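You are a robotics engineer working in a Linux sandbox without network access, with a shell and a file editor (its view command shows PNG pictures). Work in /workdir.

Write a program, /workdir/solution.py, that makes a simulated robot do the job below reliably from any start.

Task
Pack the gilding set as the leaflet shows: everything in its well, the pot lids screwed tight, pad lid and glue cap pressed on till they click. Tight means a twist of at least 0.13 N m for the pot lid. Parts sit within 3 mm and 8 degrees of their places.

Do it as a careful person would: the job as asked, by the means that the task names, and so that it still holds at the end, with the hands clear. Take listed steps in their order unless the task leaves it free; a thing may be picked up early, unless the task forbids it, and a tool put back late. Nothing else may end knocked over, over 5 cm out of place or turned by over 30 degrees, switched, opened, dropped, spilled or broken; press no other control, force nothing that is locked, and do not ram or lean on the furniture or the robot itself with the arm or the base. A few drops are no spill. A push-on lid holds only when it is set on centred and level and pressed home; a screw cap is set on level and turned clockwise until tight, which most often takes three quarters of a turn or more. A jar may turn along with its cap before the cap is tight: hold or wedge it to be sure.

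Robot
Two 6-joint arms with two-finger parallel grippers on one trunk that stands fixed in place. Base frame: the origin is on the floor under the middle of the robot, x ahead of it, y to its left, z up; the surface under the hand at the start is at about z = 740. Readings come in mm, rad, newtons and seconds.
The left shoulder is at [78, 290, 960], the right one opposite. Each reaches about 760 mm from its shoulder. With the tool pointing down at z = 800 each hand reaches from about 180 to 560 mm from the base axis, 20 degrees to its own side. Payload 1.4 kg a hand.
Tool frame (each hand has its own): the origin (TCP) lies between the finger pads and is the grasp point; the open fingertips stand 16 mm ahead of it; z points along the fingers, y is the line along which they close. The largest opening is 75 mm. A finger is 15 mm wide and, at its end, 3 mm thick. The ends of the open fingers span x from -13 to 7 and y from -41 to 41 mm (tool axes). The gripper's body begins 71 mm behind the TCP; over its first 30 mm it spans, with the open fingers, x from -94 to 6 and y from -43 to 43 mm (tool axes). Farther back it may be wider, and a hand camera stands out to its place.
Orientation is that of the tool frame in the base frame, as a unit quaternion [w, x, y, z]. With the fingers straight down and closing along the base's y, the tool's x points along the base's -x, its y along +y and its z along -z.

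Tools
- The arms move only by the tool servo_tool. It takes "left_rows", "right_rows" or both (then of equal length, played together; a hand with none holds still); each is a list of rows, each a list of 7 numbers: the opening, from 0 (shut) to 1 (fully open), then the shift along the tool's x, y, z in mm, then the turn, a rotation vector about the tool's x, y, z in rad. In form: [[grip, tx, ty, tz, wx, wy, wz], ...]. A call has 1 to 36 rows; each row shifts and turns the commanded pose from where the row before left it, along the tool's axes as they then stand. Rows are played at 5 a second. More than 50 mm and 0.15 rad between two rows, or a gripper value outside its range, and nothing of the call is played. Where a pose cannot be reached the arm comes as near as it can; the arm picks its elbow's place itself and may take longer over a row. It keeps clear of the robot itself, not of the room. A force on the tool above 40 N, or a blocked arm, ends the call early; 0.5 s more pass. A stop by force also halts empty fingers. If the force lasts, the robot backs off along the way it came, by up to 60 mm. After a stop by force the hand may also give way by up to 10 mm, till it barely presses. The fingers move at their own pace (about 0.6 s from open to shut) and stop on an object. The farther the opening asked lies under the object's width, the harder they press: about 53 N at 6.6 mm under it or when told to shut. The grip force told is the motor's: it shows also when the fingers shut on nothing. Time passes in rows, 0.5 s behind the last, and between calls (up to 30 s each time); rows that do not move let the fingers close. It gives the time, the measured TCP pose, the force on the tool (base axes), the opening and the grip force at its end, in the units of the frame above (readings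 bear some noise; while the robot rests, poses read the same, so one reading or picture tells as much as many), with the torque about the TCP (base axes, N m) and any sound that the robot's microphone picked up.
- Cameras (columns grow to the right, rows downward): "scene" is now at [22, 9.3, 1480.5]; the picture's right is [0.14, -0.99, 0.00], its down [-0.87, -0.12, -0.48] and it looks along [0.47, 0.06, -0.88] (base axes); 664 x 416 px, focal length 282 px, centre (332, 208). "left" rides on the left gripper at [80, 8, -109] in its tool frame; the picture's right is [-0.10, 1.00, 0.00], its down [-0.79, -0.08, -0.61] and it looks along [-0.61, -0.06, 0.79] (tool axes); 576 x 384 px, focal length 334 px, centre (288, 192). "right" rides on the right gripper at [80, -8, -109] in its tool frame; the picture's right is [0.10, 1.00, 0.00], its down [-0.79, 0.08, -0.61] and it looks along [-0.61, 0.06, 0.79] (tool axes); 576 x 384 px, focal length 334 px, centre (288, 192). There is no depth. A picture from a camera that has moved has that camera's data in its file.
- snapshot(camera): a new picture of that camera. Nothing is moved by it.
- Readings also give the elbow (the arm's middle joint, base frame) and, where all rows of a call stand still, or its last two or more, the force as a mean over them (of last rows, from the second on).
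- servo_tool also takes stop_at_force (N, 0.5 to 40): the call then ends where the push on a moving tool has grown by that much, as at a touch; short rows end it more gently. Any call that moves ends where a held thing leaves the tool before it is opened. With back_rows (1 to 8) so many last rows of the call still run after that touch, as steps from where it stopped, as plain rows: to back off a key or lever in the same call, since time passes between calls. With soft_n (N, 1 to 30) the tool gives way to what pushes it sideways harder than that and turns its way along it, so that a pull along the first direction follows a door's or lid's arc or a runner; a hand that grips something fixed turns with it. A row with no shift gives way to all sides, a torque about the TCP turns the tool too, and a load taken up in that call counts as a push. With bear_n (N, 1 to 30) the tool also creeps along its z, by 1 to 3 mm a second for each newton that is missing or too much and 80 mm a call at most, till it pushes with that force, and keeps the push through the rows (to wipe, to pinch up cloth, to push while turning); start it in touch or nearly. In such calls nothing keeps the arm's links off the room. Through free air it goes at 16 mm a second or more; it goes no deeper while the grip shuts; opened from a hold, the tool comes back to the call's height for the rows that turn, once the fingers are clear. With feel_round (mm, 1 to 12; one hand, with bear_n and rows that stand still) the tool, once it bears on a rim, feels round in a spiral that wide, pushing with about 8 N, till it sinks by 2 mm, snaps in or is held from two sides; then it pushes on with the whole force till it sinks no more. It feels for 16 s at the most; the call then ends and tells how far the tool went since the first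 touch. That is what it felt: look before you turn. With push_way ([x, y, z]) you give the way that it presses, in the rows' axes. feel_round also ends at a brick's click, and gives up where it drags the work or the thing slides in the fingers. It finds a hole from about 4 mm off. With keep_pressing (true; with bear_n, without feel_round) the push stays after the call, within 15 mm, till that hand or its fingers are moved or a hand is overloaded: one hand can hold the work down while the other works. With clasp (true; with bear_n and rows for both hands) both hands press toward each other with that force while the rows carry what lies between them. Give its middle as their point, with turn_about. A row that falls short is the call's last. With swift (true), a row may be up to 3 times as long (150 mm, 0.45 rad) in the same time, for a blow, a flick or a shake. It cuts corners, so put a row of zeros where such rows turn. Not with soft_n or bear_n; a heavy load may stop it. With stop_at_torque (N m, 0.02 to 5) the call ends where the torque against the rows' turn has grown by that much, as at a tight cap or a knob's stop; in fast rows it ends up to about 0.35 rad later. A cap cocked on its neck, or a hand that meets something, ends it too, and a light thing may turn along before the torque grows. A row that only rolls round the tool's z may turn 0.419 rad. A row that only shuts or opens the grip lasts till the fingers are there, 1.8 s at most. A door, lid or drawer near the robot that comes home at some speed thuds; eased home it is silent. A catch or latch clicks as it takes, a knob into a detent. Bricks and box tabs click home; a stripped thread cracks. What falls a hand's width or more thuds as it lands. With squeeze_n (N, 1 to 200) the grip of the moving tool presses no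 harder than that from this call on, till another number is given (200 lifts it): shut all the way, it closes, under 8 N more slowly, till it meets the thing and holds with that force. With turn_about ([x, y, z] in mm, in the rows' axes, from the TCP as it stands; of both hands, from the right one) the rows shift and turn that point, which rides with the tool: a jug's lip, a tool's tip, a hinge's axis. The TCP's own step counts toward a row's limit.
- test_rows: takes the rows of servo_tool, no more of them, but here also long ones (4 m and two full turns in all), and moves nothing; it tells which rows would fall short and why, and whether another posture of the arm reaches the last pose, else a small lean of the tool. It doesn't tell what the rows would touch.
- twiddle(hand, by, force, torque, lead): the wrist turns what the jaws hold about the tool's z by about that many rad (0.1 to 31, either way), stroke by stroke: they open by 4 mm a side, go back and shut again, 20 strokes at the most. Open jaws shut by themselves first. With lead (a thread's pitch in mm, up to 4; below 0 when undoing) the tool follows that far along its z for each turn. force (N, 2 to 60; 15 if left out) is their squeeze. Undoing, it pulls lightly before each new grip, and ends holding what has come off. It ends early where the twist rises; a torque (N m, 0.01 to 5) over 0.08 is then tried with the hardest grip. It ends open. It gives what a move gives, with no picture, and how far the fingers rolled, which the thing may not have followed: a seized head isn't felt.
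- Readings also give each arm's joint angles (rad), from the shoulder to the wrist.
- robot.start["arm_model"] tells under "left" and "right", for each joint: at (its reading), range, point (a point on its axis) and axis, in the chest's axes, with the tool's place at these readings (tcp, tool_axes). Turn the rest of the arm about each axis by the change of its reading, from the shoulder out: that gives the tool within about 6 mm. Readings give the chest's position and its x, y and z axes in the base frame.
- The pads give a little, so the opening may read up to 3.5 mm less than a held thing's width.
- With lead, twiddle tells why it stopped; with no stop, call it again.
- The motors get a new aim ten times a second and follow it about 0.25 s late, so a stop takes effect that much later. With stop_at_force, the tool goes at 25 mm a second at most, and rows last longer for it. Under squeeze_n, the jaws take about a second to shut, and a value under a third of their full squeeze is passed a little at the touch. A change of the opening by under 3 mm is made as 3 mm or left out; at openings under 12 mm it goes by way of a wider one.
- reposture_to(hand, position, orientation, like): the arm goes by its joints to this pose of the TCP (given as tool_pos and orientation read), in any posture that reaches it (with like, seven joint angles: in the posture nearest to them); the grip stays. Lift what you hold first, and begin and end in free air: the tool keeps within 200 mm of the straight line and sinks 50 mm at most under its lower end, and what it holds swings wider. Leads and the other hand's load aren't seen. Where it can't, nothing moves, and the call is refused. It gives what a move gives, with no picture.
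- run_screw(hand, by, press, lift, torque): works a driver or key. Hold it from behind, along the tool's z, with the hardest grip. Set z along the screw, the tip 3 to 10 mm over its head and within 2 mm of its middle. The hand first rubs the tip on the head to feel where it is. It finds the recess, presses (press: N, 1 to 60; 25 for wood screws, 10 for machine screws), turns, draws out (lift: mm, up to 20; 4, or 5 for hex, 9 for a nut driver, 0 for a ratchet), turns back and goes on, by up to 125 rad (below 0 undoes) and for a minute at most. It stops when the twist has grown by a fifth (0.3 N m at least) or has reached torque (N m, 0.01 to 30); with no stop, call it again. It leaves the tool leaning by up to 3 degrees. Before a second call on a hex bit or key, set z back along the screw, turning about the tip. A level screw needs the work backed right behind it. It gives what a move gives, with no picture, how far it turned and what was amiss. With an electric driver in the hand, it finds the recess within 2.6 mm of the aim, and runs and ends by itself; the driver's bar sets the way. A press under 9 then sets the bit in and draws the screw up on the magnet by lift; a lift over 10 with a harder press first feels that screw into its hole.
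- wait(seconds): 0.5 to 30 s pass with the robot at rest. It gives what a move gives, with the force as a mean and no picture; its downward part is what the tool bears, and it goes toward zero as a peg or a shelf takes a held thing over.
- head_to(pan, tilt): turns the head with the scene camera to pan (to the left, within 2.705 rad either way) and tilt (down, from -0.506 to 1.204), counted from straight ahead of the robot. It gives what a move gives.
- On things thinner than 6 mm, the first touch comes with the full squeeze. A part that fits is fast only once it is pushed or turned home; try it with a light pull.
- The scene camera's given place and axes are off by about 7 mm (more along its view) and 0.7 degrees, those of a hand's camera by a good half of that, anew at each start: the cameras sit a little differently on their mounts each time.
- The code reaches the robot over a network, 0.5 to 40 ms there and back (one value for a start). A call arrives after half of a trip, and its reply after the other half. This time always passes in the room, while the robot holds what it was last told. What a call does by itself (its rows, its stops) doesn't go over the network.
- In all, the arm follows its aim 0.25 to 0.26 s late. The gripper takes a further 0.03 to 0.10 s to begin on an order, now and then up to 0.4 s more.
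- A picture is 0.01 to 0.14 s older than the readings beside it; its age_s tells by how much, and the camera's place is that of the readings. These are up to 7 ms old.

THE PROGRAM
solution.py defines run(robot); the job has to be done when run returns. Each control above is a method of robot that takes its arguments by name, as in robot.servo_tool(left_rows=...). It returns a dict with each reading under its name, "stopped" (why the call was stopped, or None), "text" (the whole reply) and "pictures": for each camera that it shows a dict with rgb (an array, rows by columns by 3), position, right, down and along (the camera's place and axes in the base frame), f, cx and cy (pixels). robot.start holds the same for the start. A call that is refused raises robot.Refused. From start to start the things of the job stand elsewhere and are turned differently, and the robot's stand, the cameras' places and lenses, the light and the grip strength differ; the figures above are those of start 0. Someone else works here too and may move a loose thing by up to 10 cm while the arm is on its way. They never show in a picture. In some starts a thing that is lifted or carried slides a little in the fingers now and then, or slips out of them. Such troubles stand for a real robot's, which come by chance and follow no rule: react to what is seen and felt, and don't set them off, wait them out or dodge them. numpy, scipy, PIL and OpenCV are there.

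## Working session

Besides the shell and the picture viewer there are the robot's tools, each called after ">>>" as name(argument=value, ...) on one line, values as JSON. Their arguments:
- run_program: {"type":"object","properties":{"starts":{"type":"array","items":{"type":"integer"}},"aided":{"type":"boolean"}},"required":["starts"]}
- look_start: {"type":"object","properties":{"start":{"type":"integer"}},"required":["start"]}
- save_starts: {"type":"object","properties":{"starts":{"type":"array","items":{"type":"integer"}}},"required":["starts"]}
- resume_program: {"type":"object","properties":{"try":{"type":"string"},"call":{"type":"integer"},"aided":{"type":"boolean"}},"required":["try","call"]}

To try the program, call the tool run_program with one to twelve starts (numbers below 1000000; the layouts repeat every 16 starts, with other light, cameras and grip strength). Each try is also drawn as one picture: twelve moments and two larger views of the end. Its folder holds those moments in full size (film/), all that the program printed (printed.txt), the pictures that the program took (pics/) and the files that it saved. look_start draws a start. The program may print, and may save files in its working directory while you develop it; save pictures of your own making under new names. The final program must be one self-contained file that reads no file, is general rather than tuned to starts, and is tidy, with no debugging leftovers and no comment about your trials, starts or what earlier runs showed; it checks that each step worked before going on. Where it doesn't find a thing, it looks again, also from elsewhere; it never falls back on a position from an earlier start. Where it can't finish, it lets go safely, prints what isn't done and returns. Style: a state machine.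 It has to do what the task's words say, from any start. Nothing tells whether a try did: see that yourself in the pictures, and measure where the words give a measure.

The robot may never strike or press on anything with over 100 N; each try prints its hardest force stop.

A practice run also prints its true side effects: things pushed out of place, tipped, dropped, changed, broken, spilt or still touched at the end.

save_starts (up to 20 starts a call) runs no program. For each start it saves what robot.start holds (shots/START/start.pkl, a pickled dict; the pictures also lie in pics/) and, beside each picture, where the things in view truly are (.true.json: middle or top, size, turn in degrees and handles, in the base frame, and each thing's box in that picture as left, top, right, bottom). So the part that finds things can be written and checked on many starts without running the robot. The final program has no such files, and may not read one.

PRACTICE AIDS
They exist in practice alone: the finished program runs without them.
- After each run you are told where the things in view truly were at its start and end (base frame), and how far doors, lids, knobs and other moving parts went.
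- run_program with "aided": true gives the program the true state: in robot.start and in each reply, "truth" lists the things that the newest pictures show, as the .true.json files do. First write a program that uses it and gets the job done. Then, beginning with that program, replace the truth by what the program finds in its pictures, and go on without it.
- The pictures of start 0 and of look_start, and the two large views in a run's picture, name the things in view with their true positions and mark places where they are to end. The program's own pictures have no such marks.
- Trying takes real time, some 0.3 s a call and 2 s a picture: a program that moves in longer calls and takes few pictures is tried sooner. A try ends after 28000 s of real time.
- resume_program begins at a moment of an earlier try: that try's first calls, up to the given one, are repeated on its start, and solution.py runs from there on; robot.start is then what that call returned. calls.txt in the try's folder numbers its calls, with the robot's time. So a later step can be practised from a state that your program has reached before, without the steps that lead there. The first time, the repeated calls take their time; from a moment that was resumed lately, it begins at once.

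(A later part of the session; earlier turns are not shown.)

```bash
sed -n 620,1010p /workdir/solution.py
```

```text
    def __init__(self, corners, colour=None, clear=False):
        self.corners, self.colour, self.clear = corners, colour, clear
        self.planes = np.unique(ConvexHull(corners).equations.round(4), axis=0)

    def silhouette(self, eye, spacing):
        middle = self.corners.mean(0)
        along = unit(middle - eye)
        across = unit(np.cross(along, [0.6, 0.8, 0.01]))
        rays = self.corners - eye
        flat = rays @ np.array([across, np.cross(along, across)]).T / (rays @ along)[:, None]
        rim = self.corners[cv2.convexHull((1000 * flat).astype(np.float32), returnPoints=False)[:, 0]]
        return trace(rim, self.colour, spacing, lambda points, tangents: unit(np.cross(tangents, points - eye)))

    def hides(self, points, eye, behind=False):
        """Whether the solid lies before the points as seen from the eye, or also behind them."""
        height = points @ self.planes[:, :3].T + self.planes[:, 3] + 0.25
        climb = (eye - points) @ self.planes[:, :3].T
        crossing = -height / np.where(abs(climb) < 1e-9, 1e-9, climb)
        enter = np.where(climb < 0, crossing, -np.inf).max(1)
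        return np.where(climb >= 0, crossing, np.inf).min(1) > (enter if behind else np.maximum(enter, 0))


def block(width, depth, bottom, top, rounding=0.0, bevel=0.0):
    levels = [(bottom, bevel), (bottom + bevel, 0), (top - bevel, 0), (top, bevel)] if bevel else [(bottom, 0), (top, 0)]
    return np.vstack([rectangle(width - 2 * cut, depth - 2 * cut, z, max(rounding - cut, 0)) for z, cut in levels])


def turned(*profile):
    return np.vstack([circle(radius, z, 28) for radius, z in profile])


def ring(radius, z, colour, upward):
    """The edge of a band round a turned part; `upward` is 1 if the colour lies below it, -1 if above."""
    return trace(circle(radius, z), colour, 1.5, lambda points, _: np.tile(upward * UP, (len(points), 1)))


def star_shape(radius, z):
    angles = np.pi / 2 + np.arange(10) * np.pi / 5
    return np.column_stack([np.cos(angles), np.sin(angles), np.zeros(10)]) * np.tile([radius, 0.42 * radius], 5)[:, None] + [0, 0, z]


def heart_shape(scale, offset, z):
    t = -np.linspace(0, 2 * np.pi, 48, endpoint=False)
    y = 13 * np.cos(t) - 5 * np.cos(2 * t) - 2 * np.cos(3 * t) - np.cos(4 * t)
    return np.column_stack([16 * np.sin(t) ** 3 * scale, y * scale + offset, np.full(len(t), z)])


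ROUND = 24


@dataclass(eq=False)
class Kind:
    """A sort of part: its shape, its looks and where it may be gripped."""
    name: str
    symmetry: int          # how often it repeats in a turn
    body: Solid            # the room that it takes
    solids: list           # pieces whose silhouettes show
    marks: list            # further edges that show
    colour: str            # the colour by which it is spotted ...
    patch: np.ndarray      # ... and the corners of the piece that has it
    width: float           # between the fingers
    grip_heights: tuple    # of the fingertips over its underside

    def __post_init__(self):
        self.size = np.ptp(self.body.corners, axis=0)
        self.middle = np.array([0, 0, self.size[2] / 2])
        self.banded = self.name in ("brush", "dropper")  # their colour is a band that may not show

    def outline(self, view, pose):
        """The edges that a camera can see of the part."""
        eye = place_of(inv(pose), view.pose[:3, 3])
        spacing = max(1.5, 2.5 * norm(eye) / view.focal)
        outlines = []
        for solid in self.solids:
            outline = solid.silhouette(eye, spacing)
            for other in self.solids:
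                if other is not solid and other.clear == solid.clear:
                    outline = outline.where(~other.hides(outline.points, eye, other.colour == solid.colour))
            outlines.append(outline)
        for mark in self.marks:
            seen = np.arange(len(mark.points)) % round(spacing / 1.5) == 0
            for solid in self.solids:
                seen &= solid.clear | ~solid.hides(mark.points, eye)
            outlines.append(mark.where(seen))
        return Outline.join(outlines)

    def patch_in(self, view, pose):
        """The convex outline of the coloured piece in a picture; a single point if it is hidden."""
        points = self.patch
        if self.banded:
            eye = place_of(inv(pose), view.pose[:3, 3])
            seen = ~np.any([solid.hides(points, eye) for solid in self.solids], axis=0)
            points = points[seen] if seen.any() else points[:1]
        return cv2.convexHull(view.project(apply(pose, points)).astype(np.float32))


def pot_kind(colour):
    flakes = [block(31, 31, 3, 18.4, 1.2, 1.2), turned((14.2, 15), (14.2, 25.2))]
    glass = [block(35.8, 35.8, 0, 21, 2.2, 1.5), turned((15.3, 15), (15.3, 30))]
    return Kind(f"{colour} pot", 4, Solid(np.vstack([block(36, 36, 0, 21, 2), circle(15.5, 30, 12)])),
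                [Solid(piece, colour) for piece in flakes] + [Solid(piece, "any", True) for piece in glass],
                [flat_trace(circle(16.1, 25), "neck", 1.5)], colour, np.vstack(flakes), 36, (15, 7))


def sponge_kind(length=51, width=17):
    foam = block(length, width - 0.25, 0, 24.25, 1.5, 1)
    return Kind("sponge", 2, Solid(block(length, width, 0, 25)), [Solid(foam, "black")], [], "black", foam, width, (15,))


POT_COLOURS = ("magenta", "gold", "blue", "green")
LID_SHAPE = turned((18.45, 0), (18.45, 10.45), (17.65, 11.25))
PAD_SHAPES = [block(34.5, 34.5, 0, 9.6, 1.5, 1), block(31.75, 31.75, 5, 14, 2)]
STAMP_SHAPE = block(23.6, 23.6, 0, 41.6, 1.5, 1)
HANDLE_SHAPE = turned((11.8, 0), (12.8, 1), (12.8, 15), (12.8, 28.7))
CAP_SHAPE = turned((7.75, 0), (7.75, 20.9), (6.75, 21.9))
KINDS = {kind.name: kind for kind in [
    *map(pot_kind, POT_COLOURS),
    sponge_kind(),
    Kind("lid", ROUND, Solid(turned((19, 0), (19, 11))), [Solid(LID_SHAPE, "black")],
         [flat_trace(circle(18.8, 9.75), "brim", 1.5)], "black", LID_SHAPE, 38, (3,)),
    Kind("pad", 4, Solid(np.vstack([block(35, 35, 0, 10), rectangle(27, 27, 19)])),
         [Solid(piece, "black") for piece in PAD_SHAPES] + [Solid(block(26, 26, 14, 18, 1), "any")],
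         [], "black", np.vstack(PAD_SHAPES), 35, (5.5, 3)),
    Kind("pad lid", 4, Solid(block(35, 35, 0, 12)), [],
         [flat_trace(rectangle(34.25, 34.25, 1, 3), "rim", 1.5), flat_trace(rectangle(34, 34, 11.5, 3), "rim", 1.5)],
         "clear", rectangle(34, 34, 11.5), 35, (3,)),
    Kind("star", 1, Solid(block(24, 24, 0, 42)), [Solid(STAMP_SHAPE, "any")],
         [flat_trace(star_shape(10.4, 41.6), "light", 1.5, -1)], "ink", star_shape(8.5, 41.6), 24, (25, 16)),
    Kind("heart", 1, Solid(block(24, 24, 0, 42)), [Solid(STAMP_SHAPE, "any")],
         [flat_trace(heart_shape(0.59, 1, 41.6), "light", 1.5)], "brown", STAMP_SHAPE, 24, (25, 16)),
    Kind("brush", ROUND, Solid(turned((13, 0), (15, 55), (12, 63))),
         [Solid(HANDLE_SHAPE, "red"), Solid(turned((12.8, 29), (12.8, 42.25)), "any"),
          Solid(turned((14, 42.25), (15.25, 55.1), (14.5, 58), (12.5, 61), (3, 63)), "any")],
         [ring(12.8, 29, "red", 1)], "red", HANDLE_SHAPE, 27, (24,)),
    Kind("dropper", ROUND, Solid(turned((12, 0), (12, 38), (2, 60))),
         [Solid(turned((11.1, 0), (12.1, 1), (12.1, 38), (7.25, 43)), "any"), Solid(turned((6, 43), (6, 47), (1.5, 59.6)), "any")],
         [ring(12.1, 31.1, "sky", -1), ring(12.1, 36.4, "sky", 1)], "sky", turned((12.1, 31.1), (12.1, 36.4)), 24, (22,)),
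    Kind("cap", ROUND, Solid(turned((8, 0), (8, 22))), [Solid(CAP_SHAPE, "sky")], [], "sky", CAP_SHAPE, 16, (8, 12))]}
COUNTS = {name: {"lid": 4, "sponge": 2}.get(name, 1) for name in KINDS}


@dataclass(eq=False)
class Part:
    kind: Kind
    pose: np.ndarray

    @property
    def middle(self):
        return place_of(self.pose, self.kind.middle)

    @property
    def corners(self):
        return apply(self.pose, self.kind.body.corners)

    def covers(self, eye, ray):
        """Whether a ray meets the part."""
        far, eye = apply(inv(self.pose), [eye + 2000 * ray, eye])
        return self.kind.body.hides(far[None], eye)[0]


def in_sight(outline, pose, view, parts):
    """The piece of an outline that none of the parts hides."""
    for part in parts:
        local = inv(part.pose)
        grown = apply(local @ pose, outline.points) - part.kind.middle
        eye = place_of(local, view.pose[:3, 3]) - part.kind.middle
        outline = outline.where(~part.kind.body.hides(0.93 * grown + part.kind.middle, 0.93 * eye + part.kind.middle))
    return outline


# ------------------------------------------------------------------------------------------------ obstacles

CELL, MAP_CORNER, MAP_SHAPE = 2.0, np.array([-100.0, -900.0]), (650, 900)
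LEAFLET_WIDTH, LEAFLET_DEPTH, LEAFLET_HEIGHT = 430.0, 153.0, 266.0
LEAFLET_PICTURES = np.array([(102.0, 24, 42), (-107, 26, 46), (-155, 112, 194)])
TABLE_RIM = 75.0
STAND = np.array([160.0, 430.0, 857.0])  # the front, the side and the top of the plate that bears the arms


def cells(points):
    return np.clip(np.round((points[..., :2] - MAP_CORNER) / CELL).astype(int), 0, np.array(MAP_SHAPE) - 1)


def pile(heights, points, height, margin=0.0):
    """Raises a height map over the convex footprint of some points."""
    ring = circle(margin, corners=8)
    hull = cv2.convexHull(cells((points[:, None] + ring).reshape(-1, 3))[:, ::-1].astype(np.int32))
    x, y, width, depth = cv2.boundingRect(hull)
    patch = cv2.fillConvexPoly(np.zeros((depth, width), np.float32), hull - [x, y], float(height))
    np.maximum(heights[y:y + depth, x:x + width], patch, out=heights[y:y + depth, x:x + width])


def widened(heights, margin):
    size = 2 * round(margin / CELL) + 1
    return cv2.dilate(heights, cv2.getStructuringElement(cv2.MORPH_ELLIPSE, (size, size)))


def clearance(heights, poses, points):
    """How high the lowest of some points, carried by each pose, stays over a height map."""
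    world = apply(poses, points)
    index = cells(world)
    return (world[..., 2] - heights[index[..., 0], index[..., 1]]).min(-1)


def hand_points(opening):
    """Points on the fingers, the gripper's body, the camera and the wrist, in the tool frame."""
    profile = [(6, z) for z in (16, 8, 0, -12, -25, -38, -50, -62)] + [
        (0, 16), (-6, 16), (-13, 8), (-21, 0), (-31, -10), (-42, -21), (-52, -29), (-63, -36), (-80, -44), (-98, -51), (-98, -64)]
    fingers = [(x, sign * (opening / 2 + outer * np.interp(z, [-50, -12, 16], [24, 8, 3])), z)
               for x, z in profile for sign in (-1, 1) for outer in (0, 1)]
    body = itertools.product(np.linspace(-96, 8, 7), np.linspace(-46, 46, 7), [-64])
    back = itertools.product([-96, 8], np.linspace(-46, 46, 5), [-85, -108])
    camera = [(x, y, z) for x, z in ((28, -116), (48, -116), (66, -116), (85, -105), (104, -120), (88, -138)) for y in (-26, -9, 9, 26)]
    wrist = [point + [-44, 0, z] for point in circle(42, corners=10) for z in (-130, -180)]
    return np.array([*fingers, *body, *back, *camera, *wrist], float)


def patches(view, colour):
    """Convex outlines of the patches of one colour, the largest first."""
    mask = ((view.maps[colour] > 0.6) * view.open).astype(np.uint8)
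    mask = cv2.morphologyEx(mask, cv2.MORPH_CLOSE, np.ones((5, 5), np.uint8))
    hulls = [cv2.convexHull(contour).astype(np.float32)
             for contour in cv2.findContours(mask, cv2.RETR_EXTERNAL, cv2.CHAIN_APPROX_SIMPLE)[0]]
    return sorted((hull for hull in hulls if cv2.contourArea(hull) > 4), key=cv2.contourArea, reverse=True)


def centroid(hull):
    moments = cv2.moments(hull)
    return np.array([moments["m10"], moments["m01"]]) / moments["m00"] if moments["m00"] > 1 else hull[:, 0].mean(0)


def find_leaflet(view, tray):
    """The middle of the leaflet's foot (y to the back), from its three dark pictures, or None."""
    spots = np.array([centroid(hull) for hull in patches(view, "purple")[1:4]])
    if len(spots) < 3:
        return None
    fit = least_squares(lambda p: (view.project(apply(upright(*p[:2], TABLE_TOP, p[2]), LEAFLET_PICTURES)) - spots).ravel(),
                        [*place_of(tray, (0, 200, 0))[:2], heading(tray)], x_scale=[200, 200, 1])
    return upright(*fit.x[:2], TABLE_TOP, fit.x[2]) if abs(fit.fun).max() < 5 else None


class Room:
    """The fixed things: table, board, tray, leaflet and the robot's own posts."""

    def __init__(self, tray, leaflet):
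        self.tray = tray
        self.board = tray @ shift(*BOARD_CENTRE, BOARD_TOP - TRAY_TOP)
        self.leaflet = self.board @ shift(0, BOARD_SIZE[1] / 2 + 40, TABLE_TOP - BOARD_TOP) if leaflet is None else leaflet
        self.heights = np.zeros(MAP_SHAPE, np.float32)
        pile(self.heights, apply(self.board, rectangle(1700, 900) + [0, 450 - BOARD_SIZE[1] / 2 - TABLE_RIM, 0]), TABLE_TOP)
        pile(self.heights, apply(self.board, rectangle(*BOARD_SIZE)), BOARD_TOP)
        for corner in rectangle(TRAY_SIZE[0] - 16, TRAY_SIZE[1] - 16):
            pile(self.heights, apply(tray, rectangle(34, 34) + corner), BOARD_TOP + 7)
        pile(self.heights, apply(tray, rectangle(*TRAY_SIZE)), TRAY_TOP)
        for back in np.arange(0, LEAFLET_DEPTH, 4):
            strip = rectangle(LEAFLET_WIDTH, LEAFLET_DEPTH - back) + [0, (LEAFLET_DEPTH + back) / 2, 0]
            pile(self.heights, apply(self.leaflet, strip), TABLE_TOP + (back + 4) * LEAFLET_HEIGHT / LEAFLET_DEPTH, 8)
        pile(self.heights, rectangle(*2 * STAND[:2]), STAND[2])
        for post in (SHOULDER, SHOULDER * [1, -1, 1], np.zeros(3)):
            pile(self.heights, circle(70) + post, 1050)

    def ground(self, point):
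        """Height of the table, the board or the tray under a point."""
        if (abs(place_of(inv(self.tray), point)[:2]) < np.array(TRAY_SIZE) / 2).all():
            return TRAY_TOP
        return BOARD_TOP if (abs(place_of(inv(self.board), point)[:2]) < np.array(BOARD_SIZE) / 2).all() else TABLE_TOP

    def supports(self, point):
        """Planes on which a part near a point may rest: the ground, and slopes down from the board's edge."""
        local = place_of(inv(self.board), point)
        planes = [shift(z=height) for height in {self.ground(point + corner) for corner in rectangle(16, 16)}]
        for quarter in range(4):
            edge = spin(2, quarter * np.pi / 2) @ shift(x=BOARD_SIZE[quarter % 2] / 2)
            beyond, along, _ = place_of(inv(edge), local)
            if -8 < beyond < 26 and abs(along) < BOARD_SIZE[1 - quarter % 2] / 2 + 15:
                planes += [self.board @ edge @ spin(1, slope) for slope in (0.3, 0.5)]
        return planes

    def is_flat(self, point):
        """Whether nothing fixed is near a point for a part to lean on."""
        return len(self.supports(point)) == 1 and all(self.ground(point + corner) < TRAY_TOP for corner in rectangle(70, 70))

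    def bears(self, part):
        """Whether a part that stands level could do so here, given the board's edge."""
        inside = (np.array(BOARD_SIZE) / 2 - abs(apply(inv(self.board), [part.middle, *part.corners])[:, :2])).min(1)
        return inside[0] > -3 if part.corners[:, 2].min() > BOARD_TOP - 1.5 else inside.max() < 4

    def cuts_tray(self, part):
        """Whether a part would reach into the tray elsewhere than at a well."""
        core = apply(inv(self.tray), 0.75 * part.corners + 0.25 * part.middle)
        inside = (abs(core[:, :2]) < np.array(TRAY_SIZE) / 2).all(1) & (core[:, 2] < -2)
        return inside.any() and min(norm(core.mean(0)[:2] - centre) for centre, _ in WELLS.values()) > 12

    def hides(self, points, eye, floor):
        """Which points lie below a floor or behind the fixed things."""
        rays = points[:, None] + unit(eye - points)[:, None] * np.array([6, 12, 24, 40, 60, 80])[:, None]
        return (points[:, 2] < floor) | (clearance(self.heights, np.eye(4), rays) < -1)

    def in_the_open(self, point, eye):
        """Whether a point lies over the table, within the arms' reach, and is not behind the leaflet."""
        ray = np.linspace(point + 25 * UP, eye, 40)[:20]
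        return (self.heights[tuple(cells(point))] >= TABLE_TOP and point[0] > STAND[0]
                and np.hypot(point[0] - SHOULDER[0], abs(point[1]) - SHOULDER[1]) < 760
                and clearance(self.heights, np.eye(4), ray) > 0)


# ------------------------------------------------------------------------------------------- finding the parts

# How far a fit may change a part's height and its tilt.
STIFF, AT_HEIGHT, SLOPING, LOOSE = (0.3, 0.012), (0.3, 0.1), (2.0, 0.08), (6.0, 0.25)
PLAUSIBLE, CLEAR, CERTAIN = 0.55, 0.8, 0.92


@dataclass(eq=False)
class Sighting(Part):
    """A part as fitted to a picture.  A rating of 1 is as good as its kind usually gets; evidence counts edges."""
    rating: float = 0.0
    evidence: float = 0.0
    freedom: tuple = STIFF


def freedom_of(part):
    return SLOPING if abs(wrap(lean(part.pose), np.pi / 2)) > 0.08 else STIFF


def quarter_turns(kind):
    """The turns under which a part keeps its shape but shows its print differently; the first is no turn."""
    return spin(2, np.arange(4 if kind.symmetry == 1 else 1) * np.pi / 2)


def resting(kind, poses):
    poses = np.array(poses).reshape(-1, 4, 4)
    poses[:, 2, 3] = -apply(poses, kind.body.corners)[..., 2].min(1)
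    return poses


def postures(kind):
    """How a part can stand, and how it can lie, on a level plane, with every turn that looks different."""
    turns = spin(2, np.arange(24) * np.pi / 12)
    standing = turns[:24 // kind.symmetry]
    lying = turns[:{"lid": 0, "pad": 0, "pad lid": 0, "sponge": 12, "cap": 12}.get(kind.name, 24)] @ spin(0, np.pi / 2)
    return resting(kind, standing), resting(kind, lying)


POSTURES = {name: postures(kind) for name, kind in KINDS.items()}
USUAL_SHARE = {"gold pot": 0.55, "magenta pot": 0.66, "blue pot": 0.66, "green pot": 0.66, "brush": 0.7, "dropper": 0.7, "star": 0.75}


def inner_pixels(hull):
    """Pixels spread over a convex outline."""
    corners = hull[np.linspace(0, len(hull) - 1, 10).astype(int), 0]
    middle = centroid(hull)
    return np.vstack([middle + (corners - middle) * share for share in (0.45, 0.8)])


def sight(view, kind, pose, freedom=STIFF, reach=3.0, unhidden=lambda outline, pose: outline):
    """Fits a part to a picture, from a guess that may be off by `reach` mm."""
    pixels = np.clip(reach * view.focal / norm(pose[:3, 3] - view.pose[:3, 3]), 2.5, 16)
    twist = 0.001 if kind.symmetry == ROUND and lean(pose) < 1 else 0.2
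    fit = fit_pose([view], pose, lambda view, pose: unhidden(kind.outline(view, pose), pose), (pixels, max(pixels / 2, 2), 1.7, 1.5),
                   [reach, reach, *freedom, freedom[1], twist], pivot=kind.middle)
    colour = 1.0
    if kind.colour != "clear" and not kind.banded:
        colour = 0.55 + 0.45 * min(sample(view.maps[kind.colour], inner_pixels(kind.patch_in(view, fit.pose))).mean() / 0.3, 1)
    rating = colour * fit.count / (fit.count / max(fit.share, 0.01) + 8) / USUAL_SHARE.get(kind.name, 0.85)
    return Sighting(kind, fit.pose, rating, rating * fit.count ** 0.5, freedom)


def slide_to(view, pose, plane, point, pixel):
    """The pose slid along a plane till a point of it shows at a pixel."""
    eye, ray, anchor = view.pose[:3, 3], view.rays(pixel), place_of(pose, point)
    return shift(*eye + ray * ((anchor - eye) @ plane[:3, 2]) / (ray @ plane[:3, 2]) - anchor) @ pose


def scan(view, kind, plane, posture, pixel):
    """The place on a plane, near a pixel, where a part in some posture best meets the edges and its colour."""
    centre = kind.patch.mean(0)
    pose = slide_to(view, plane @ posture, plane, centre, pixel)
    outline = kind.outline(view, pose)
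    points = apply(pose, outline.points)
    pixels = view.project(points)
    along = view.project(points + 0.2 * outline.tangents @ pose[:3, :3].T) - pixels
    directions = np.round(np.arctan2(along[:, 0], -along[:, 1]) * 8 / np.pi).astype(int) % 8
    span = 18 * view.focal / norm(pose[:3, 3] - view.pose[:3, 3])
    steps = np.round(np.linspace(-span, span, 25)).astype(int)

    def window(pixels):
        x, y = np.round(pixels).astype(int).T[..., None, None]
        return np.clip(y + steps[:, None], 0, view.rgb.shape[0] - 1), np.clip(x + steps, 0, view.rgb.shape[1] - 1)

    score = view.edge_maps[(directions[:, None, None], *window(pixels))].mean(0)
```

>>> run_program(starts=[201,202,203,204,205,206,207,208,209,210,211,212])

```text
start 201: the program ran to its end; ended at 1628 s after 989 calls; force stops 0; side effects: none; picture: runs/036_start201/film.png
truly, at the start (base frame, mm): magenta flake pot middle [413.0, 333.0, 766.0], turned 140.0 degrees; gold flake pot middle [384.0, 419.0, 766.0], turned 102.0 degrees; blue flake pot middle [307.0, 490.0, 760.0], turned 100.0 degrees; green flake pot middle [581.0, 300.0, 766.0], turned -88.0 degrees; set sponge middle [582.0, -102.0, 763.0], turned -114.0 degrees; set sponge middle [336.0, -175.0, 763.0], turned -126.0 degrees; felt glue pad middle [304.0, -2.0, 760.0], turned -33.0 degrees; new star stamp middle [347.0, -235.0, 772.0], turned -90.0 degrees; new heart stamp middle [427.0, -237.0, 772.0], turned 93.0 degrees; tacky glue dropper middle [655.0, -145.0, 770.0], turned -19.0 degrees; stubby dusting brush middle [268.0, -93.0, 771.0], turned 20.0 degrees; pot lid middle [332.0, 400.0, 756.0], turned -90.0 degrees; pot lid middle [302.0, 261.0, 756.0], turned -146.0 degrees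; pot lid middle [343.0, 160.0, 756.0], turned 144.0 degrees; pot lid middle [388.0, 484.0, 752.0], turned 120.0 degrees; glue pad lid middle [447.0, -180.0, 757.0], turned -90.0 degrees
truly, at the end (base frame, mm): green flake pot middle [522.0, -1.0, 771.0], turned -92.0 degrees; set sponge middle [448.0, 222.0, 768.0], turned -90.0 degrees; set sponge middle [448.0, 188.0, 768.0], turned -90.0 degrees; felt glue pad middle [448.0, 145.0, 772.0], turned -90.0 degrees; new star stamp middle [448.0, 98.0, 777.0], turned -90.0 degrees; new heart stamp middle [447.0, 58.0, 777.0], turned -90.0 degrees; tacky glue dropper middle [448.0, 18.0, 786.0], turned -20.0 degrees; stubby dusting brush middle [447.0, -22.0, 788.0], turned -38.0 degrees; pot lid middle [522.0, 67.0, 782.0], turned -2.0 degrees; pot lid middle [522.0, 134.0, 782.0], turned -103.0 degrees; pot lid middle [522.0, 202.0, 782.0], turned 8.0 degrees; pot lid middle [522.0, -1.0, 782.0], turned -123.0 degrees; dropper cap middle [448.0, 18.0, 809.0], turned 150.0 degrees
star into its well: it is not between the fingers

start 202: the program ran to its end; ended at 1727 s after 1110 calls; force stops 0; side effects: none; picture: runs/036_start202/film.png
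truly, at the start (base frame, mm): magenta flake pot middle [337.0, 497.0, 755.0], turned -57.0 degrees; gold flake pot middle [454.0, 449.0, 766.0], turned -111.0 degrees; blue flake pot middle [590.0, 294.0, 766.0], turned 81.0 degrees; green flake pot middle [547.0, 453.0, 766.0], turned 123.0 degrees; set sponge middle [321.0, -19.0, 752.0], turned 33.0 degrees; set sponge middle [420.0, -174.0, 763.0], turned -177.0 degrees; felt glue pad middle [538.0, -82.0, 760.0], turned -114.0 degrees; new star stamp middle [425.0, -242.0, 772.0], turned 158.0 degrees; new heart stamp middle [525.0, -256.0, 772.0], turned -39.0 degrees; tacky glue dropper middle [698.0, -173.0, 752.0], turned -90.0 degrees; stubby dusting brush middle [454.0, -313.0, 771.0], turned 48.0 degrees; pot lid middle [382.0, 400.0, 756.0], turned -90.0 degrees; pot lid middle [417.0, 158.0, 756.0], turned -76.0 degrees; pot lid middle [634.0, 478.0, 753.0], turned -109.0 degrees; glue pad lid middle [497.0, -180.0, 757.0], turned -90.0 degrees; dropper cap middle [555.0, -313.0, 748.0], turned 10.0 degrees
truly, at the end (base frame, mm): magenta flake pot middle [572.0, 201.0, 771.0], turned -1.0 degrees; gold flake pot middle [572.0, 133.0, 771.0], turned -91.0 degrees; blue flake pot middle [572.0, 65.0, 771.0], turned 88.0 degrees; green flake pot middle [572.0, -2.0, 771.0], turned 88.0 degrees; set sponge middle [497.0, 221.0, 768.0], turned 90.0 degrees; set sponge middle [497.0, 187.0, 768.0], turned 90.0 degrees; felt glue pad middle [498.0, 143.0, 772.0], turned -90.0 degrees; new star stamp middle [497.0, 98.0, 777.0], turned -90.0 degrees; new heart stamp middle [497.0, 57.0, 777.0], turned -90.0 degrees; tacky glue dropper middle [496.0, 17.0, 786.0], turned -42.0 degrees; stubby dusting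 brush middle [496.0, -23.0, 788.0], turned -12.0 degrees; pot lid middle [572.0, 65.0, 782.0], turned -137.0 degrees; pot lid middle [572.0, 201.0, 782.0], turned 29.0 degrees; pot lid middle [572.0, 133.0, 782.0], turned -170.0 degrees; pot lid middle [572.0, -2.0, 782.0], turned 58.0 degrees; glue pad lid middle [498.0, 143.0, 779.0], turned -91.0 degrees
lid onto the green pot: it is not between the fingers

start 203: the program ran to its end; ended at 12 s after 10 calls; force stops 0; side effects: none; picture: runs/036_start203/film.png
truly, at the start (base frame, mm): magenta flake pot middle [407.0, 496.0, 755.0], turned -110.0 degrees; gold flake pot middle [371.0, 360.0, 766.0], turned -162.0 degrees; blue flake pot middle [493.0, 303.0, 766.0], turned -27.0 degrees; green flake pot middle [551.0, 435.0, 766.0], turned 178.0 degrees; set sponge middle [279.0, 71.0, 763.0], turned 156.0 degrees; set sponge middle [290.0, -217.0, 763.0], turned -8.0 degrees; felt glue pad middle [413.0, -325.0, 749.0], turned -78.0 degrees; new star stamp middle [357.0, -234.0, 772.0], turned -20.0 degrees; new heart stamp middle [404.0, -252.0, 772.0], turned -146.0 degrees; tacky glue dropper middle [541.0, 141.0, 781.0], turned -77.0 degrees; stubby dusting brush middle [346.0, -151.0, 782.0], turned -48.0 degrees; pot lid middle [340.0, 433.0, 756.0], turned -37.0 degrees; pot lid middle [493.0, 457.0, 756.0], turned 125.0 degrees; pot lid middle [265.0, 195.0, 756.0], turned -137.0 degrees; pot lid middle [207.0, 345.0, 745.0], turned 71.0 degrees; glue pad lid middle [445.0, -179.0, 757.0], turned 115.0 degrees
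truly, at the end (base frame, mm): magenta flake pot middle [407.0, 496.0, 755.0], turned -110.0 degrees; gold flake pot middle [371.0, 360.0, 766.0], turned -162.0 degrees; blue flake pot middle [493.0, 303.0, 766.0], turned -27.0 degrees; green flake pot middle [551.0, 435.0, 766.0], turned 178.0 degrees; set sponge middle [279.0, 71.0, 763.0], turned 156.0 degrees; set sponge middle [290.0, -217.0, 763.0], turned -8.0 degrees; felt glue pad middle [413.0, -325.0, 749.0], turned -78.0 degrees; new star stamp middle [357.0, -234.0, 772.0], turned -20.0 degrees; new heart stamp middle [404.0, -252.0, 772.0], turned -146.0 degrees; tacky glue dropper middle [541.0, 141.0, 781.0], turned -77.0 degrees; stubby dusting brush middle [346.0, -151.0, 782.0], turned -48.0 degrees; pot lid middle [340.0, 433.0, 756.0], turned -37.0 degrees; pot lid middle [493.0, 457.0, 756.0], turned 125.0 degrees; pot lid middle [265.0, 195.0, 756.0], turned -137.0 degrees; pot lid middle [207.0, 345.0, 745.0], turned 71.0 degrees; glue pad lid middle [445.0, -179.0, 757.0], turned 115.0 degrees
Not done: the tray was not found

start 204: the program ran to its end; ended at 1555 s after 956 calls; force stops 0; side effects: none; picture: runs/036_start204/film.png
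truly, at the start (base frame, mm): magenta flake pot middle [520.0, 296.0, 766.0], turned -141.0 degrees; gold flake pot middle [457.0, 300.0, 766.0], turned -90.0 degrees; blue flake pot middle [685.0, 318.0, 755.0], turned 11.0 degrees; green flake pot middle [343.0, 22.0, 766.0], turned -44.0 degrees; set sponge middle [630.0, -285.0, 763.0], turned -37.0 degrees; set sponge middle [430.0, -304.0, 763.0], turned 165.0 degrees; felt glue pad middle [461.0, -382.0, 756.0], turned -170.0 degrees; new star stamp middle [370.0, -303.0, 772.0], turned -156.0 degrees; new heart stamp middle [553.0, -260.0, 772.0], turned -55.0 degrees; tacky glue dropper middle [637.0, 26.0, 781.0], turned -118.0 degrees; stubby dusting brush middle [374.0, -398.0, 771.0], turned 155.0 degrees; pot lid middle [390.0, 267.0, 756.0], turned -55.0 degrees; pot lid middle [582.0, 186.0, 756.0], turned -164.0 degrees; pot lid middle [628.0, 414.0, 745.0], turned 117.0 degrees; pot lid middle [651.0, 81.0, 756.0], turned 11.0 degrees; glue pad lid middle [508.0, -317.0, 757.0], turned 39.0 degrees
truly, at the end (base frame, mm): magenta flake pot middle [572.0, 102.0, 771.0], turned -90.0 degrees; gold flake pot middle [572.0, 34.0, 771.0], turned -2.0 degrees; blue flake pot middle [572.0, -34.0, 771.0], turned -2.0 degrees; green flake pot middle [572.0, -102.0, 771.0], turned -2.0 degrees; set sponge middle [498.0, 121.0, 768.0], turned -90.0 degrees; set sponge middle [497.0, 87.0, 768.0], turned -90.0 degrees; felt glue pad middle [497.0, 44.0, 772.0], turned -90.0 degrees; new star stamp middle [497.0, -3.0, 777.0], turned -90.0 degrees; new heart stamp middle [498.0, -43.0, 777.0], turned -90.0 degrees; tacky glue dropper middle [498.0, -83.0, 786.0], turned -88.0 degrees; stubby dusting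 brush middle [498.0, -123.0, 788.0], turned 124.0 degrees; pot lid middle [572.0, -34.0, 782.0], turned 175.0 degrees; pot lid middle [572.0, 34.0, 782.0], turned 120.0 degrees; pot lid middle [572.0, -102.0, 782.0], turned 13.0 degrees; pot lid middle [572.0, 102.0, 782.0], turned -124.0 degrees; glue pad lid middle [497.0, 44.0, 779.0], turned 90.0 degrees

start 205: the program ran to its end; ended at 1924 s after 1097 calls; force stops 0; side effects: none; picture: runs/036_start205/film.png
truly, at the start (base frame, mm): magenta flake pot middle [508.0, 391.0, 760.0], turned 95.0 degrees; gold flake pot middle [457.0, 300.0, 766.0], turned -90.0 degrees; blue flake pot middle [427.0, 393.0, 760.0], turned -55.0 degrees; green flake pot middle [324.0, 77.0, 761.0], turned 120.0 degrees; set sponge middle [349.0, -317.0, 763.0], turned -92.0 degrees; set sponge middle [462.0, -272.0, 763.0], turned 116.0 degrees; felt glue pad middle [390.0, -165.0, 760.0], turned 6.0 degrees; new star stamp middle [414.0, -350.0, 772.0], turned 25.0 degrees; new heart stamp middle [531.0, -357.0, 772.0], turned -146.0 degrees; tacky glue dropper middle [318.0, -129.0, 770.0], turned -154.0 degrees; stubby dusting brush middle [554.0, -182.0, 782.0], turned -114.0 degrees; pot lid middle [386.0, 270.0, 756.0], turned 56.0 degrees; pot lid middle [489.0, 236.0, 756.0], turned -94.0 degrees; pot lid middle [651.0, 114.0, 756.0], turned -161.0 degrees; pot lid middle [620.0, 269.0, 756.0], turned -143.0 degrees; glue pad lid middle [548.0, -274.0, 757.0], turned -26.0 degrees
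truly, at the end (base frame, mm): magenta flake pot middle [572.0, 102.0, 771.0], turned -1.0 degrees; gold flake pot middle [572.0, 34.0, 771.0], turned 179.0 degrees; blue flake pot middle [572.0, -34.0, 771.0], turned -91.0 degrees; green flake pot middle [572.0, -102.0, 771.0], turned -2.0 degrees; set sponge middle [497.0, 88.0, 768.0], turned 90.0 degrees; set sponge middle [498.0, 122.0, 768.0], turned -90.0 degrees; felt glue pad middle [498.0, 44.0, 772.0], turned 0.0 degrees; new star stamp middle [497.0, -3.0, 777.0], turned -91.0 degrees; new heart stamp middle [497.0, -43.0, 777.0], turned -90.0 degrees; tacky glue dropper middle [498.0, -83.0, 786.0], turned -97.0 degrees; stubby dusting brush middle [497.0, -122.0, 788.0], turned 36.0 degrees; pot lid middle [572.0, -102.0, 782.0], turned 128.0 degrees; pot lid middle [572.0, 34.0, 782.0], turned -171.0 degrees; pot lid middle [572.0, 102.0, 782.0], turned 46.0 degrees; pot lid middle [572.0, -34.0, 782.0], turned 156.0 degrees; glue pad lid middle [498.0, 44.0, 779.0], turned 1.0 degrees

start 206: the program ran to its end; ended at 1498 s after 879 calls; force stops 0; side effects: none; picture: runs/036_start206/film.png
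truly, at the start (base frame, mm): magenta flake pot middle [565.0, 94.0, 762.0], turned 28.0 degrees; gold flake pot middle [367.0, 339.0, 766.0], turned 27.0 degrees; blue flake pot middle [249.0, 385.0, 762.0], turned 49.0 degrees; green flake pot middle [247.0, 29.0, 766.0], turned -55.0 degrees; set sponge middle [548.0, -214.0, 763.0], turned -144.0 degrees; set sponge middle [297.0, -265.0, 763.0], turned -90.0 degrees; felt glue pad middle [455.0, -246.0, 760.0], turned 59.0 degrees; new star stamp middle [356.0, -341.0, 772.0], turned -134.0 degrees; new heart stamp middle [422.0, -346.0, 772.0], turned 141.0 degrees; tacky glue dropper middle [544.0, 36.0, 781.0], turned -79.0 degrees; stubby dusting brush middle [549.0, -388.0, 771.0], turned 76.0 degrees; pot lid middle [282.0, 300.0, 756.0], turned -90.0 degrees; pot lid middle [235.0, 205.0, 754.0], turned -111.0 degrees; pot lid middle [539.0, 305.0, 756.0], turned -161.0 degrees; pot lid middle [545.0, 186.0, 756.0], turned 105.0 degrees; glue pad lid middle [397.0, -280.0, 757.0], turned -90.0 degrees
truly, at the end (base frame, mm): magenta flake pot middle [472.0, 102.0, 771.0], turned -2.0 degrees; gold flake pot middle [472.0, 34.0, 771.0], turned -93.0 degrees; blue flake pot middle [472.0, -34.0, 771.0], turned 87.0 degrees; green flake pot middle [472.0, -102.0, 771.0], turned -3.0 degrees; set sponge middle [396.0, 122.0, 768.0], turned -90.0 degrees; set sponge middle [396.0, 87.0, 768.0], turned 90.0 degrees; felt glue pad middle [396.0, 44.0, 772.0], turned 90.0 degrees; new star stamp middle [396.0, -2.0, 777.0], turned -90.0 degrees; new heart stamp middle [397.0, -41.0, 777.0], turned -90.0 degrees; tacky glue dropper middle [396.0, -82.0, 786.0], turned -137.0 degrees; stubby dusting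 brush middle [396.0, -123.0, 788.0], turned -90.0 degrees; pot lid middle [472.0, -102.0, 782.0], turned -168.0 degrees; pot lid middle [472.0, -34.0, 782.0], turned 108.0 degrees; pot lid middle [472.0, 34.0, 782.0], turned 91.0 degrees; pot lid middle [472.0, 102.0, 782.0], turned -167.0 degrees; glue pad lid middle [396.0, 44.0, 779.0], turned -179.0 degrees

start 207: the program ran to its end; ended at 1451 s after 877 calls; force stops 0; side effects: none; picture: runs/036_start207/film.png
truly, at the start (base frame, mm): magenta flake pot middle [547.0, 41.0, 766.0], turned -63.0 degrees; gold flake pot middle [373.0, 296.0, 766.0], turned -74.0 degrees; blue flake pot middle [243.0, 215.0, 766.0], turned -105.0 degrees; green flake pot middle [538.0, 393.0, 760.0], turned 155.0 degrees; set sponge middle [297.0, -96.0, 763.0], turned -172.0 degrees; set sponge middle [366.0, -289.0, 763.0], turned -106.0 degrees; felt glue pad middle [557.0, -87.0, 759.0], turned 67.0 degrees; new star stamp middle [308.0, -308.0, 772.0], turned 171.0 degrees; new heart stamp middle [397.0, -335.0, 772.0], turned -90.0 degrees; tacky glue dropper middle [219.0, -90.0, 770.0], turned 100.0 degrees; stubby dusting brush middle [417.0, -403.0, 771.0], turned -97.0 degrees; pot lid middle [294.0, 301.0, 756.0], turned 28.0 degrees; pot lid middle [342.0, 180.0, 756.0], turned -87.0 degrees; pot lid middle [236.0, 157.0, 754.0], turned 76.0 degrees; pot lid middle [412.0, 382.0, 752.0], turned -2.0 degrees; glue pad lid middle [447.0, -262.0, 757.0], turned -89.0 degrees
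truly, at the end (base frame, mm): magenta flake pot middle [472.0, 102.0, 771.0], turned -92.0 degrees; gold flake pot middle [472.0, 34.0, 771.0], turned 178.0 degrees; blue flake pot middle [472.0, -34.0, 771.0], turned -93.0 degrees; green flake pot middle [472.0, -102.0, 771.0], turned -2.0 degrees; set sponge middle [397.0, 121.0, 768.0], turned -90.0 degrees; set sponge middle [398.0, 88.0, 768.0], turned -90.0 degrees; felt glue pad middle [397.0, 43.0, 772.0], turned 90.0 degrees; new star stamp middle [398.0, -3.0, 777.0], turned -90.0 degrees; new heart stamp middle [397.0, -42.0, 777.0], turned -90.0 degrees; tacky glue dropper middle [397.0, -83.0, 786.0], turned 99.0 degrees; stubby dusting brush middle [397.0, -122.0, 788.0], turned 115.0 degrees; pot lid middle [472.0, -34.0, 782.0], turned -111.0 degrees; pot lid middle [472.0, 102.0, 782.0], turned 151.0 degrees; pot lid middle [472.0, 34.0, 782.0], turned 53.0 degrees; pot lid middle [472.0, -102.0, 782.0], turned 99.0 degrees; glue pad lid middle [397.0, 43.0, 779.0], turned -90.0 degrees

start 208: the program ran to its end; ended at 1653 s after 967 calls; force stops 0; side effects: none; picture: runs/036_start208/film.png
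truly, at the start (base frame, mm): magenta flake pot middle [598.0, 124.0, 766.0], turned -96.0 degrees; gold flake pot middle [398.0, 407.0, 766.0], turned 132.0 degrees; blue flake pot middle [422.0, 301.0, 766.0], turned -143.0 degrees; green flake pot middle [308.0, 442.0, 760.0], turned 102.0 degrees; set sponge middle [547.0, -198.0, 763.0], turned -128.0 degrees; set sponge middle [326.0, -236.0, 763.0], turned 66.0 degrees; felt glue pad middle [280.0, -93.0, 757.0], turned -145.0 degrees; new star stamp middle [402.0, -303.0, 772.0], turned 57.0 degrees; new heart stamp middle [474.0, -274.0, 772.0], turned -1.0 degrees; tacky glue dropper middle [320.0, -342.0, 770.0], turned -133.0 degrees; stubby dusting brush middle [362.0, -62.0, 782.0], turned -108.0 degrees; pot lid middle [332.0, 350.0, 756.0], turned -90.0 degrees; pot lid middle [356.0, 74.0, 756.0], turned 113.0 degrees; pot lid middle [357.0, 261.0, 756.0], turned -108.0 degrees; pot lid middle [507.0, 480.0, 745.0], turned -99.0 degrees; glue pad lid middle [447.0, -230.0, 757.0], turned -90.0 degrees
truly, at the end (base frame, mm): blue flake pot middle [522.0, 16.0, 771.0], turned 179.0 degrees; green flake pot middle [522.0, -52.0, 771.0], turned 88.0 degrees; set sponge middle [448.0, 171.0, 768.0], turned 90.0 degrees; set sponge middle [447.0, 137.0, 768.0], turned -90.0 degrees; felt glue pad middle [447.0, 93.0, 772.0], turned -180.0 degrees; new star stamp middle [447.0, 48.0, 777.0], turned -89.0 degrees; new heart stamp middle [447.0, 8.0, 777.0], turned -90.0 degrees; tacky glue dropper middle [448.0, -33.0, 786.0], turned -13.0 degrees; stubby dusting brush middle [447.0, -72.0, 788.0], turned 176.0 degrees; pot lid middle [522.0, 16.0, 782.0], turned 60.0 degrees; pot lid middle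 [522.0, 152.0, 782.0], turned 84.0 degrees; pot lid middle [522.0, 84.0, 782.0], turned 145.0 degrees; pot lid middle [522.0, -52.0, 782.0], turned -11.0 degrees; glue pad lid middle [447.0, 93.0, 779.0], turned -89.0 degrees; dropper cap middle [448.0, -33.0, 809.0], turned 85.0 degrees

start 209: the program ran to its end; ended at 1760 s after 1037 calls; force stops 0; side effects: none; picture: runs/036_start209/film.png
truly, at the start (base frame, mm): gold flake pot middle [400.0, 312.0, 766.0], turned -46.0 degrees; blue flake pot middle [464.0, 336.0, 766.0], turned 80.0 degrees; green flake pot middle [376.0, 233.0, 766.0], turned 38.0 degrees; set sponge middle [332.0, -163.0, 763.0], turned -32.0 degrees; set sponge middle [347.0, -265.0, 763.0], turned -90.0 degrees; felt glue pad middle [488.0, -411.0, 749.0], turned -69.0 degrees; new star stamp middle [412.0, -279.0, 772.0], turned -48.0 degrees; new heart stamp middle [515.0, -347.0, 772.0], turned 77.0 degrees; tacky glue dropper middle [643.0, -278.0, 752.0], turned 92.0 degrees; pot lid middle [332.0, 300.0, 756.0], turned -90.0 degrees; pot lid middle [365.0, 110.0, 756.0], turned -123.0 degrees; pot lid middle [287.0, 106.0, 755.0], turned -66.0 degrees; pot lid middle [552.0, 358.0, 756.0], turned 117.0 degrees; glue pad lid middle [487.0, -279.0, 757.0], turned -46.0 degrees; dropper cap middle [618.0, -67.0, 748.0], turned 4.0 degrees; gilding set project board middle [447.0, 0.0, 748.0], turned -90.0 degrees
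truly, at the end (base frame, mm): magenta flake pot middle [522.0, 102.0, 771.0], turned -92.0 degrees; gold flake pot middle [522.0, 34.0, 771.0], turned -92.0 degrees; blue flake pot middle [522.0, -34.0, 771.0], turned 87.0 degrees; green flake pot middle [522.0, -102.0, 771.0], turned 177.0 degrees; set sponge middle [448.0, 122.0, 768.0], turned 90.0 degrees; set sponge middle [447.0, 88.0, 768.0], turned -90.0 degrees; felt glue pad middle [448.0, 44.0, 772.0], turned -90.0 degrees; new star stamp middle [447.0, -2.0, 777.0], turned -90.0 degrees; new heart stamp middle [447.0, -42.0, 777.0], turned -90.0 degrees; tacky glue dropper middle [447.0, -82.0, 786.0], turned 79.0 degrees; stubby dusting brush middle [447.0, -121.0, 788.0], turned -117.0 degrees; pot lid middle [522.0, -34.0, 782.0], turned -168.0 degrees; pot lid middle [522.0, 102.0, 782.0], turned 10.0 degrees; pot lid middle [522.0, 34.0, 782.0], turned 39.0 degrees; pot lid middle [522.0, -102.0, 782.0], turned 129.0 degrees; glue pad lid middle [448.0, 44.0, 779.0], turned -89.0 degrees

start 210: the program ran to its end; ended at 1660 s after 991 calls; force stops 0; side effects: none; picture: runs/036_start210/film.png
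truly, at the start (base frame, mm): magenta flake pot middle [267.0, 374.0, 755.0], turned -12.0 degrees; gold flake pot middle [426.0, 411.0, 766.0], turned -52.0 degrees; green flake pot middle [335.0, 179.0, 766.0], turned 8.0 degrees; set sponge middle [264.0, -271.0, 752.0], turned 170.0 degrees; set sponge middle [335.0, -238.0, 763.0], turned 8.0 degrees; felt glue pad middle [631.0, -215.0, 749.0], turned 125.0 degrees; new star stamp middle [394.0, -252.0, 772.0], turned 150.0 degrees; new heart stamp middle [466.0, -240.0, 772.0], turned 59.0 degrees; tacky glue dropper middle [615.0, -22.0, 770.0], turned 146.0 degrees; stubby dusting brush middle [460.0, -326.0, 771.0], turned -121.0 degrees; pot lid middle [345.0, 394.0, 756.0], turned -167.0 degrees; pot lid middle [599.0, 216.0, 756.0], turned 157.0 degrees; pot lid middle [419.0, 309.0, 756.0], turned -69.0 degrees; pot lid middle [410.0, 496.0, 745.0], turned -111.0 degrees; glue pad lid middle [464.0, -170.0, 757.0], turned 158.0 degrees; dropper cap middle [257.0, -62.0, 748.0], turned -161.0 degrees
truly, at the end (base frame, mm): blue flake pot middle [522.0, 66.0, 771.0], turned -2.0 degrees; green flake pot middle [522.0, -2.0, 771.0], turned -93.0 degrees; set sponge middle [447.0, 189.0, 768.0], turned -90.0 degrees; set sponge middle [447.0, 222.0, 768.0], turned 90.0 degrees; felt glue pad middle [447.0, 145.0, 772.0], turned 180.0 degrees; new star stamp middle [446.0, 99.0, 777.0], turned -90.0 degrees; new heart stamp middle [447.0, 59.0, 777.0], turned -90.0 degrees; tacky glue dropper middle [446.0, 18.0, 786.0], turned 101.0 degrees; stubby dusting brush middle [446.0, -22.0, 788.0], turned -149.0 degrees; pot lid middle [522.0, 66.0, 782.0], turned 115.0 degrees; pot lid middle [522.0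, 202.0, 782.0], turned 37.0 degrees; pot lid middle [522.0, 134.0, 782.0], turned -129.0 degrees; pot lid middle [522.0, -2.0, 782.0], turned 22.0 degrees; glue pad lid middle [447.0, 145.0, 779.0], turned 89.0 degrees; dropper cap middle [446.0, 18.0, 809.0], turned -42.0 degrees
star into its well: it is not between the fingers

start 211: the program ran to its end; ended at 1547 s after 893 calls; force stops 0; side effects: none; picture: runs/036_start211/film.png
truly, at the start (base frame, mm): magenta flake pot middle [277.0, 407.0, 761.0], turned 110.0 degrees; gold flake pot middle [407.0, 350.0, 766.0], turned -90.0 degrees; blue flake pot middle [562.0, 309.0, 766.0], turned -141.0 degrees; green flake pot middle [301.0, 84.0, 766.0], turned -127.0 degrees; set sponge middle [403.0, -343.0, 758.0], turned -167.0 degrees; set sponge middle [347.0, -215.0, 763.0], turned -90.0 degrees; felt glue pad middle [368.0, 120.0, 760.0], turned 108.0 degrees; new star stamp middle [356.0, -276.0, 772.0], turned -132.0 degrees; new heart stamp middle [473.0, -299.0, 772.0], turned 25.0 degrees; tacky glue dropper middle [619.0, -349.0, 752.0], turned 29.0 degrees; stubby dusting brush middle [290.0, -339.0, 771.0], turned 146.0 degrees; pot lid middle [332.0, 350.0, 756.0], turned -90.0 degrees; pot lid middle [473.0, 278.0, 756.0], turned -147.0 degrees; pot lid middle [383.0, 427.0, 754.0], turned -44.0 degrees; pot lid middle [568.0, 232.0, 756.0], turned 81.0 degrees; glue pad lid middle [454.0, -216.0, 757.0], turned -104.0 degrees
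truly, at the end (base frame, mm): magenta flake pot middle [522.0, 152.0, 771.0], turned 178.0 degrees; gold flake pot middle [522.0, 84.0, 771.0], turned 178.0 degrees; blue flake pot middle [522.0, 16.0, 771.0], turned 178.0 degrees; green flake pot middle [522.0, -52.0, 771.0], turned 177.0 degrees; set sponge middle [447.0, 137.0, 768.0], turned -90.0 degrees; set sponge middle [447.0, 171.0, 768.0], turned -90.0 degrees; felt glue pad middle [446.0, 93.0, 772.0], turned 90.0 degrees; new star stamp middle [446.0, 48.0, 777.0], turned -90.0 degrees; new heart stamp middle [447.0, 8.0, 777.0], turned -90.0 degrees; tacky glue dropper middle [447.0, -32.0, 786.0], turned 61.0 degrees; stubby dusting brush middle [448.0, -72.0, 788.0], turned -35.0 degrees; pot lid middle [522.0, 16.0, 782.0], turned 73.0 degrees; pot lid middle [522.0, 84.0, 782.0], turned 1.0 degrees; pot lid middle [522.0, -52.0, 782.0], turned 68.0 degrees; pot lid middle [522.0, 152.0, 782.0], turned -161.0 degrees; glue pad lid middle [446.0, 93.0, 779.0], turned -90.0 degrees

start 212: the program ran to its end; ended at 1641 s after 999 calls; force stops 0; side effects: none; picture: runs/036_start212/film.png
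truly, at the start (base frame, mm): magenta flake pot middle [244.0, 346.0, 766.0], turned -84.0 degrees; gold flake pot middle [357.0, 400.0, 766.0], turned -90.0 degrees; blue flake pot middle [419.0, 450.0, 766.0], turned 32.0 degrees; green flake pot middle [212.0, 166.0, 758.0], turned 164.0 degrees; set sponge middle [523.0, -94.0, 763.0], turned -73.0 degrees; set sponge middle [297.0, -165.0, 763.0], turned -90.0 degrees; felt glue pad middle [308.0, 137.0, 760.0], turned 164.0 degrees; new star stamp middle [312.0, -255.0, 772.0], turned -21.0 degrees; new heart stamp middle [431.0, -213.0, 772.0], turned -17.0 degrees; tacky glue dropper middle [584.0, -216.0, 770.0], turned 162.0 degrees; stubby dusting brush middle [443.0, -316.0, 771.0], turned 112.0 degrees; pot lid middle [282.0, 400.0, 756.0], turned -90.0 degrees; pot lid middle [269.0, 259.0, 756.0], turned 101.0 degrees; pot lid middle [314.0, 485.0, 752.0], turned -39.0 degrees; glue pad lid middle [454.0, -161.0, 757.0], turned 77.0 degrees; dropper cap middle [532.0, -145.0, 759.0], turned -71.0 degrees
truly, at the end (base frame, mm): magenta flake pot middle [471.0, 202.0, 771.0], turned -91.0 degrees; gold flake pot middle [472.0, 134.0, 771.0], turned 88.0 degrees; blue flake pot middle [472.0, 66.0, 771.0], turned -92.0 degrees; green flake pot middle [212.0, 166.0, 758.0], turned 164.0 degrees; set sponge middle [397.0, 222.0, 768.0], turned 90.0 degrees; set sponge middle [397.0, 188.0, 768.0], turned 90.0 degrees; felt glue pad middle [397.0, 144.0, 772.0], turned 90.0 degrees; new star stamp middle [396.0, 97.0, 777.0], turned -90.0 degrees; new heart stamp middle [396.0, 58.0, 777.0], turned -90.0 degrees; tacky glue dropper middle [396.0, 17.0, 786.0], turned 149.0 degrees; stubby dusting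 brush middle [397.0, -23.0, 788.0], turned 67.0 degrees; pot lid middle [472.0, 134.0, 782.0], turned 14.0 degrees; pot lid middle [471.0, 202.0, 782.0], turned -5.0 degrees; pot lid middle [472.0, 66.0, 782.0], turned -24.0 degrees; pot lid middle [314.0, 485.0, 752.0], turned -39.0 degrees; glue pad lid middle [397.0, 144.0, 779.0], turned 0.0 degrees
SURVEY: the hand did not arrive
INSPECT: stopped in row 14 (left hand): the arm was blocked (arm near the robot's body); the commanded pose is now the measured one
INSPECT: the hand did not arrive
INSPECT: the hand did not arrive
INSPECT: the hand did not arrive
INSPECT: the hand did not arrive
INSPECT: the hand did not arrive
INSPECT: the hand did not arrive
INSPECT: the hand did not arrive
INSPECT: the hand did not arrive
INSPECT: the hand did not arrive
INSPECT: the hand did not arrive
INSPECT: the hand did not arrive
INSPECT: the hand did not arrive
INSPECT: the hand did not arrive
INSPECT: the hand did not arrive
INSPECT: the hand did not arrive
pad lid onto the pad: it is not between the fingers
Not done: green pot into its well
Not done: lid onto the green pot
```

```bash
cd /workdir/runs; ls 036_start203 036_start203/pics 036_start212; cat 036_start203/calls.txt | cut -c1-200; ls 036_start212/pics | wc -l
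```

```text
036_start203:
calls.txt
film
film.png
pics
printed.txt
solution.py

036_start203/pics:
000_left.json
000_left.png
000_right.json
000_right.png
000_scene.json
000_scene.png
005_scene.json
005_scene.png
007_scene.json
007_scene.png
009_scene.json
009_scene.png
011_scene.json
011_scene.png

036_start212:
calls.txt
film
film.png
pics
printed.txt
solution.py
1 2.4 s servo_tool
2 7.2 s servo_tool
3 8.2 s head_to
4 8.2 s snapshot
5 9.4 s head_to
6 9.4 s snapshot
7 10.8 s head_to
8 10.8 s snapshot
9 12.1 s head_to
10 12.1 s snapshot
456
```

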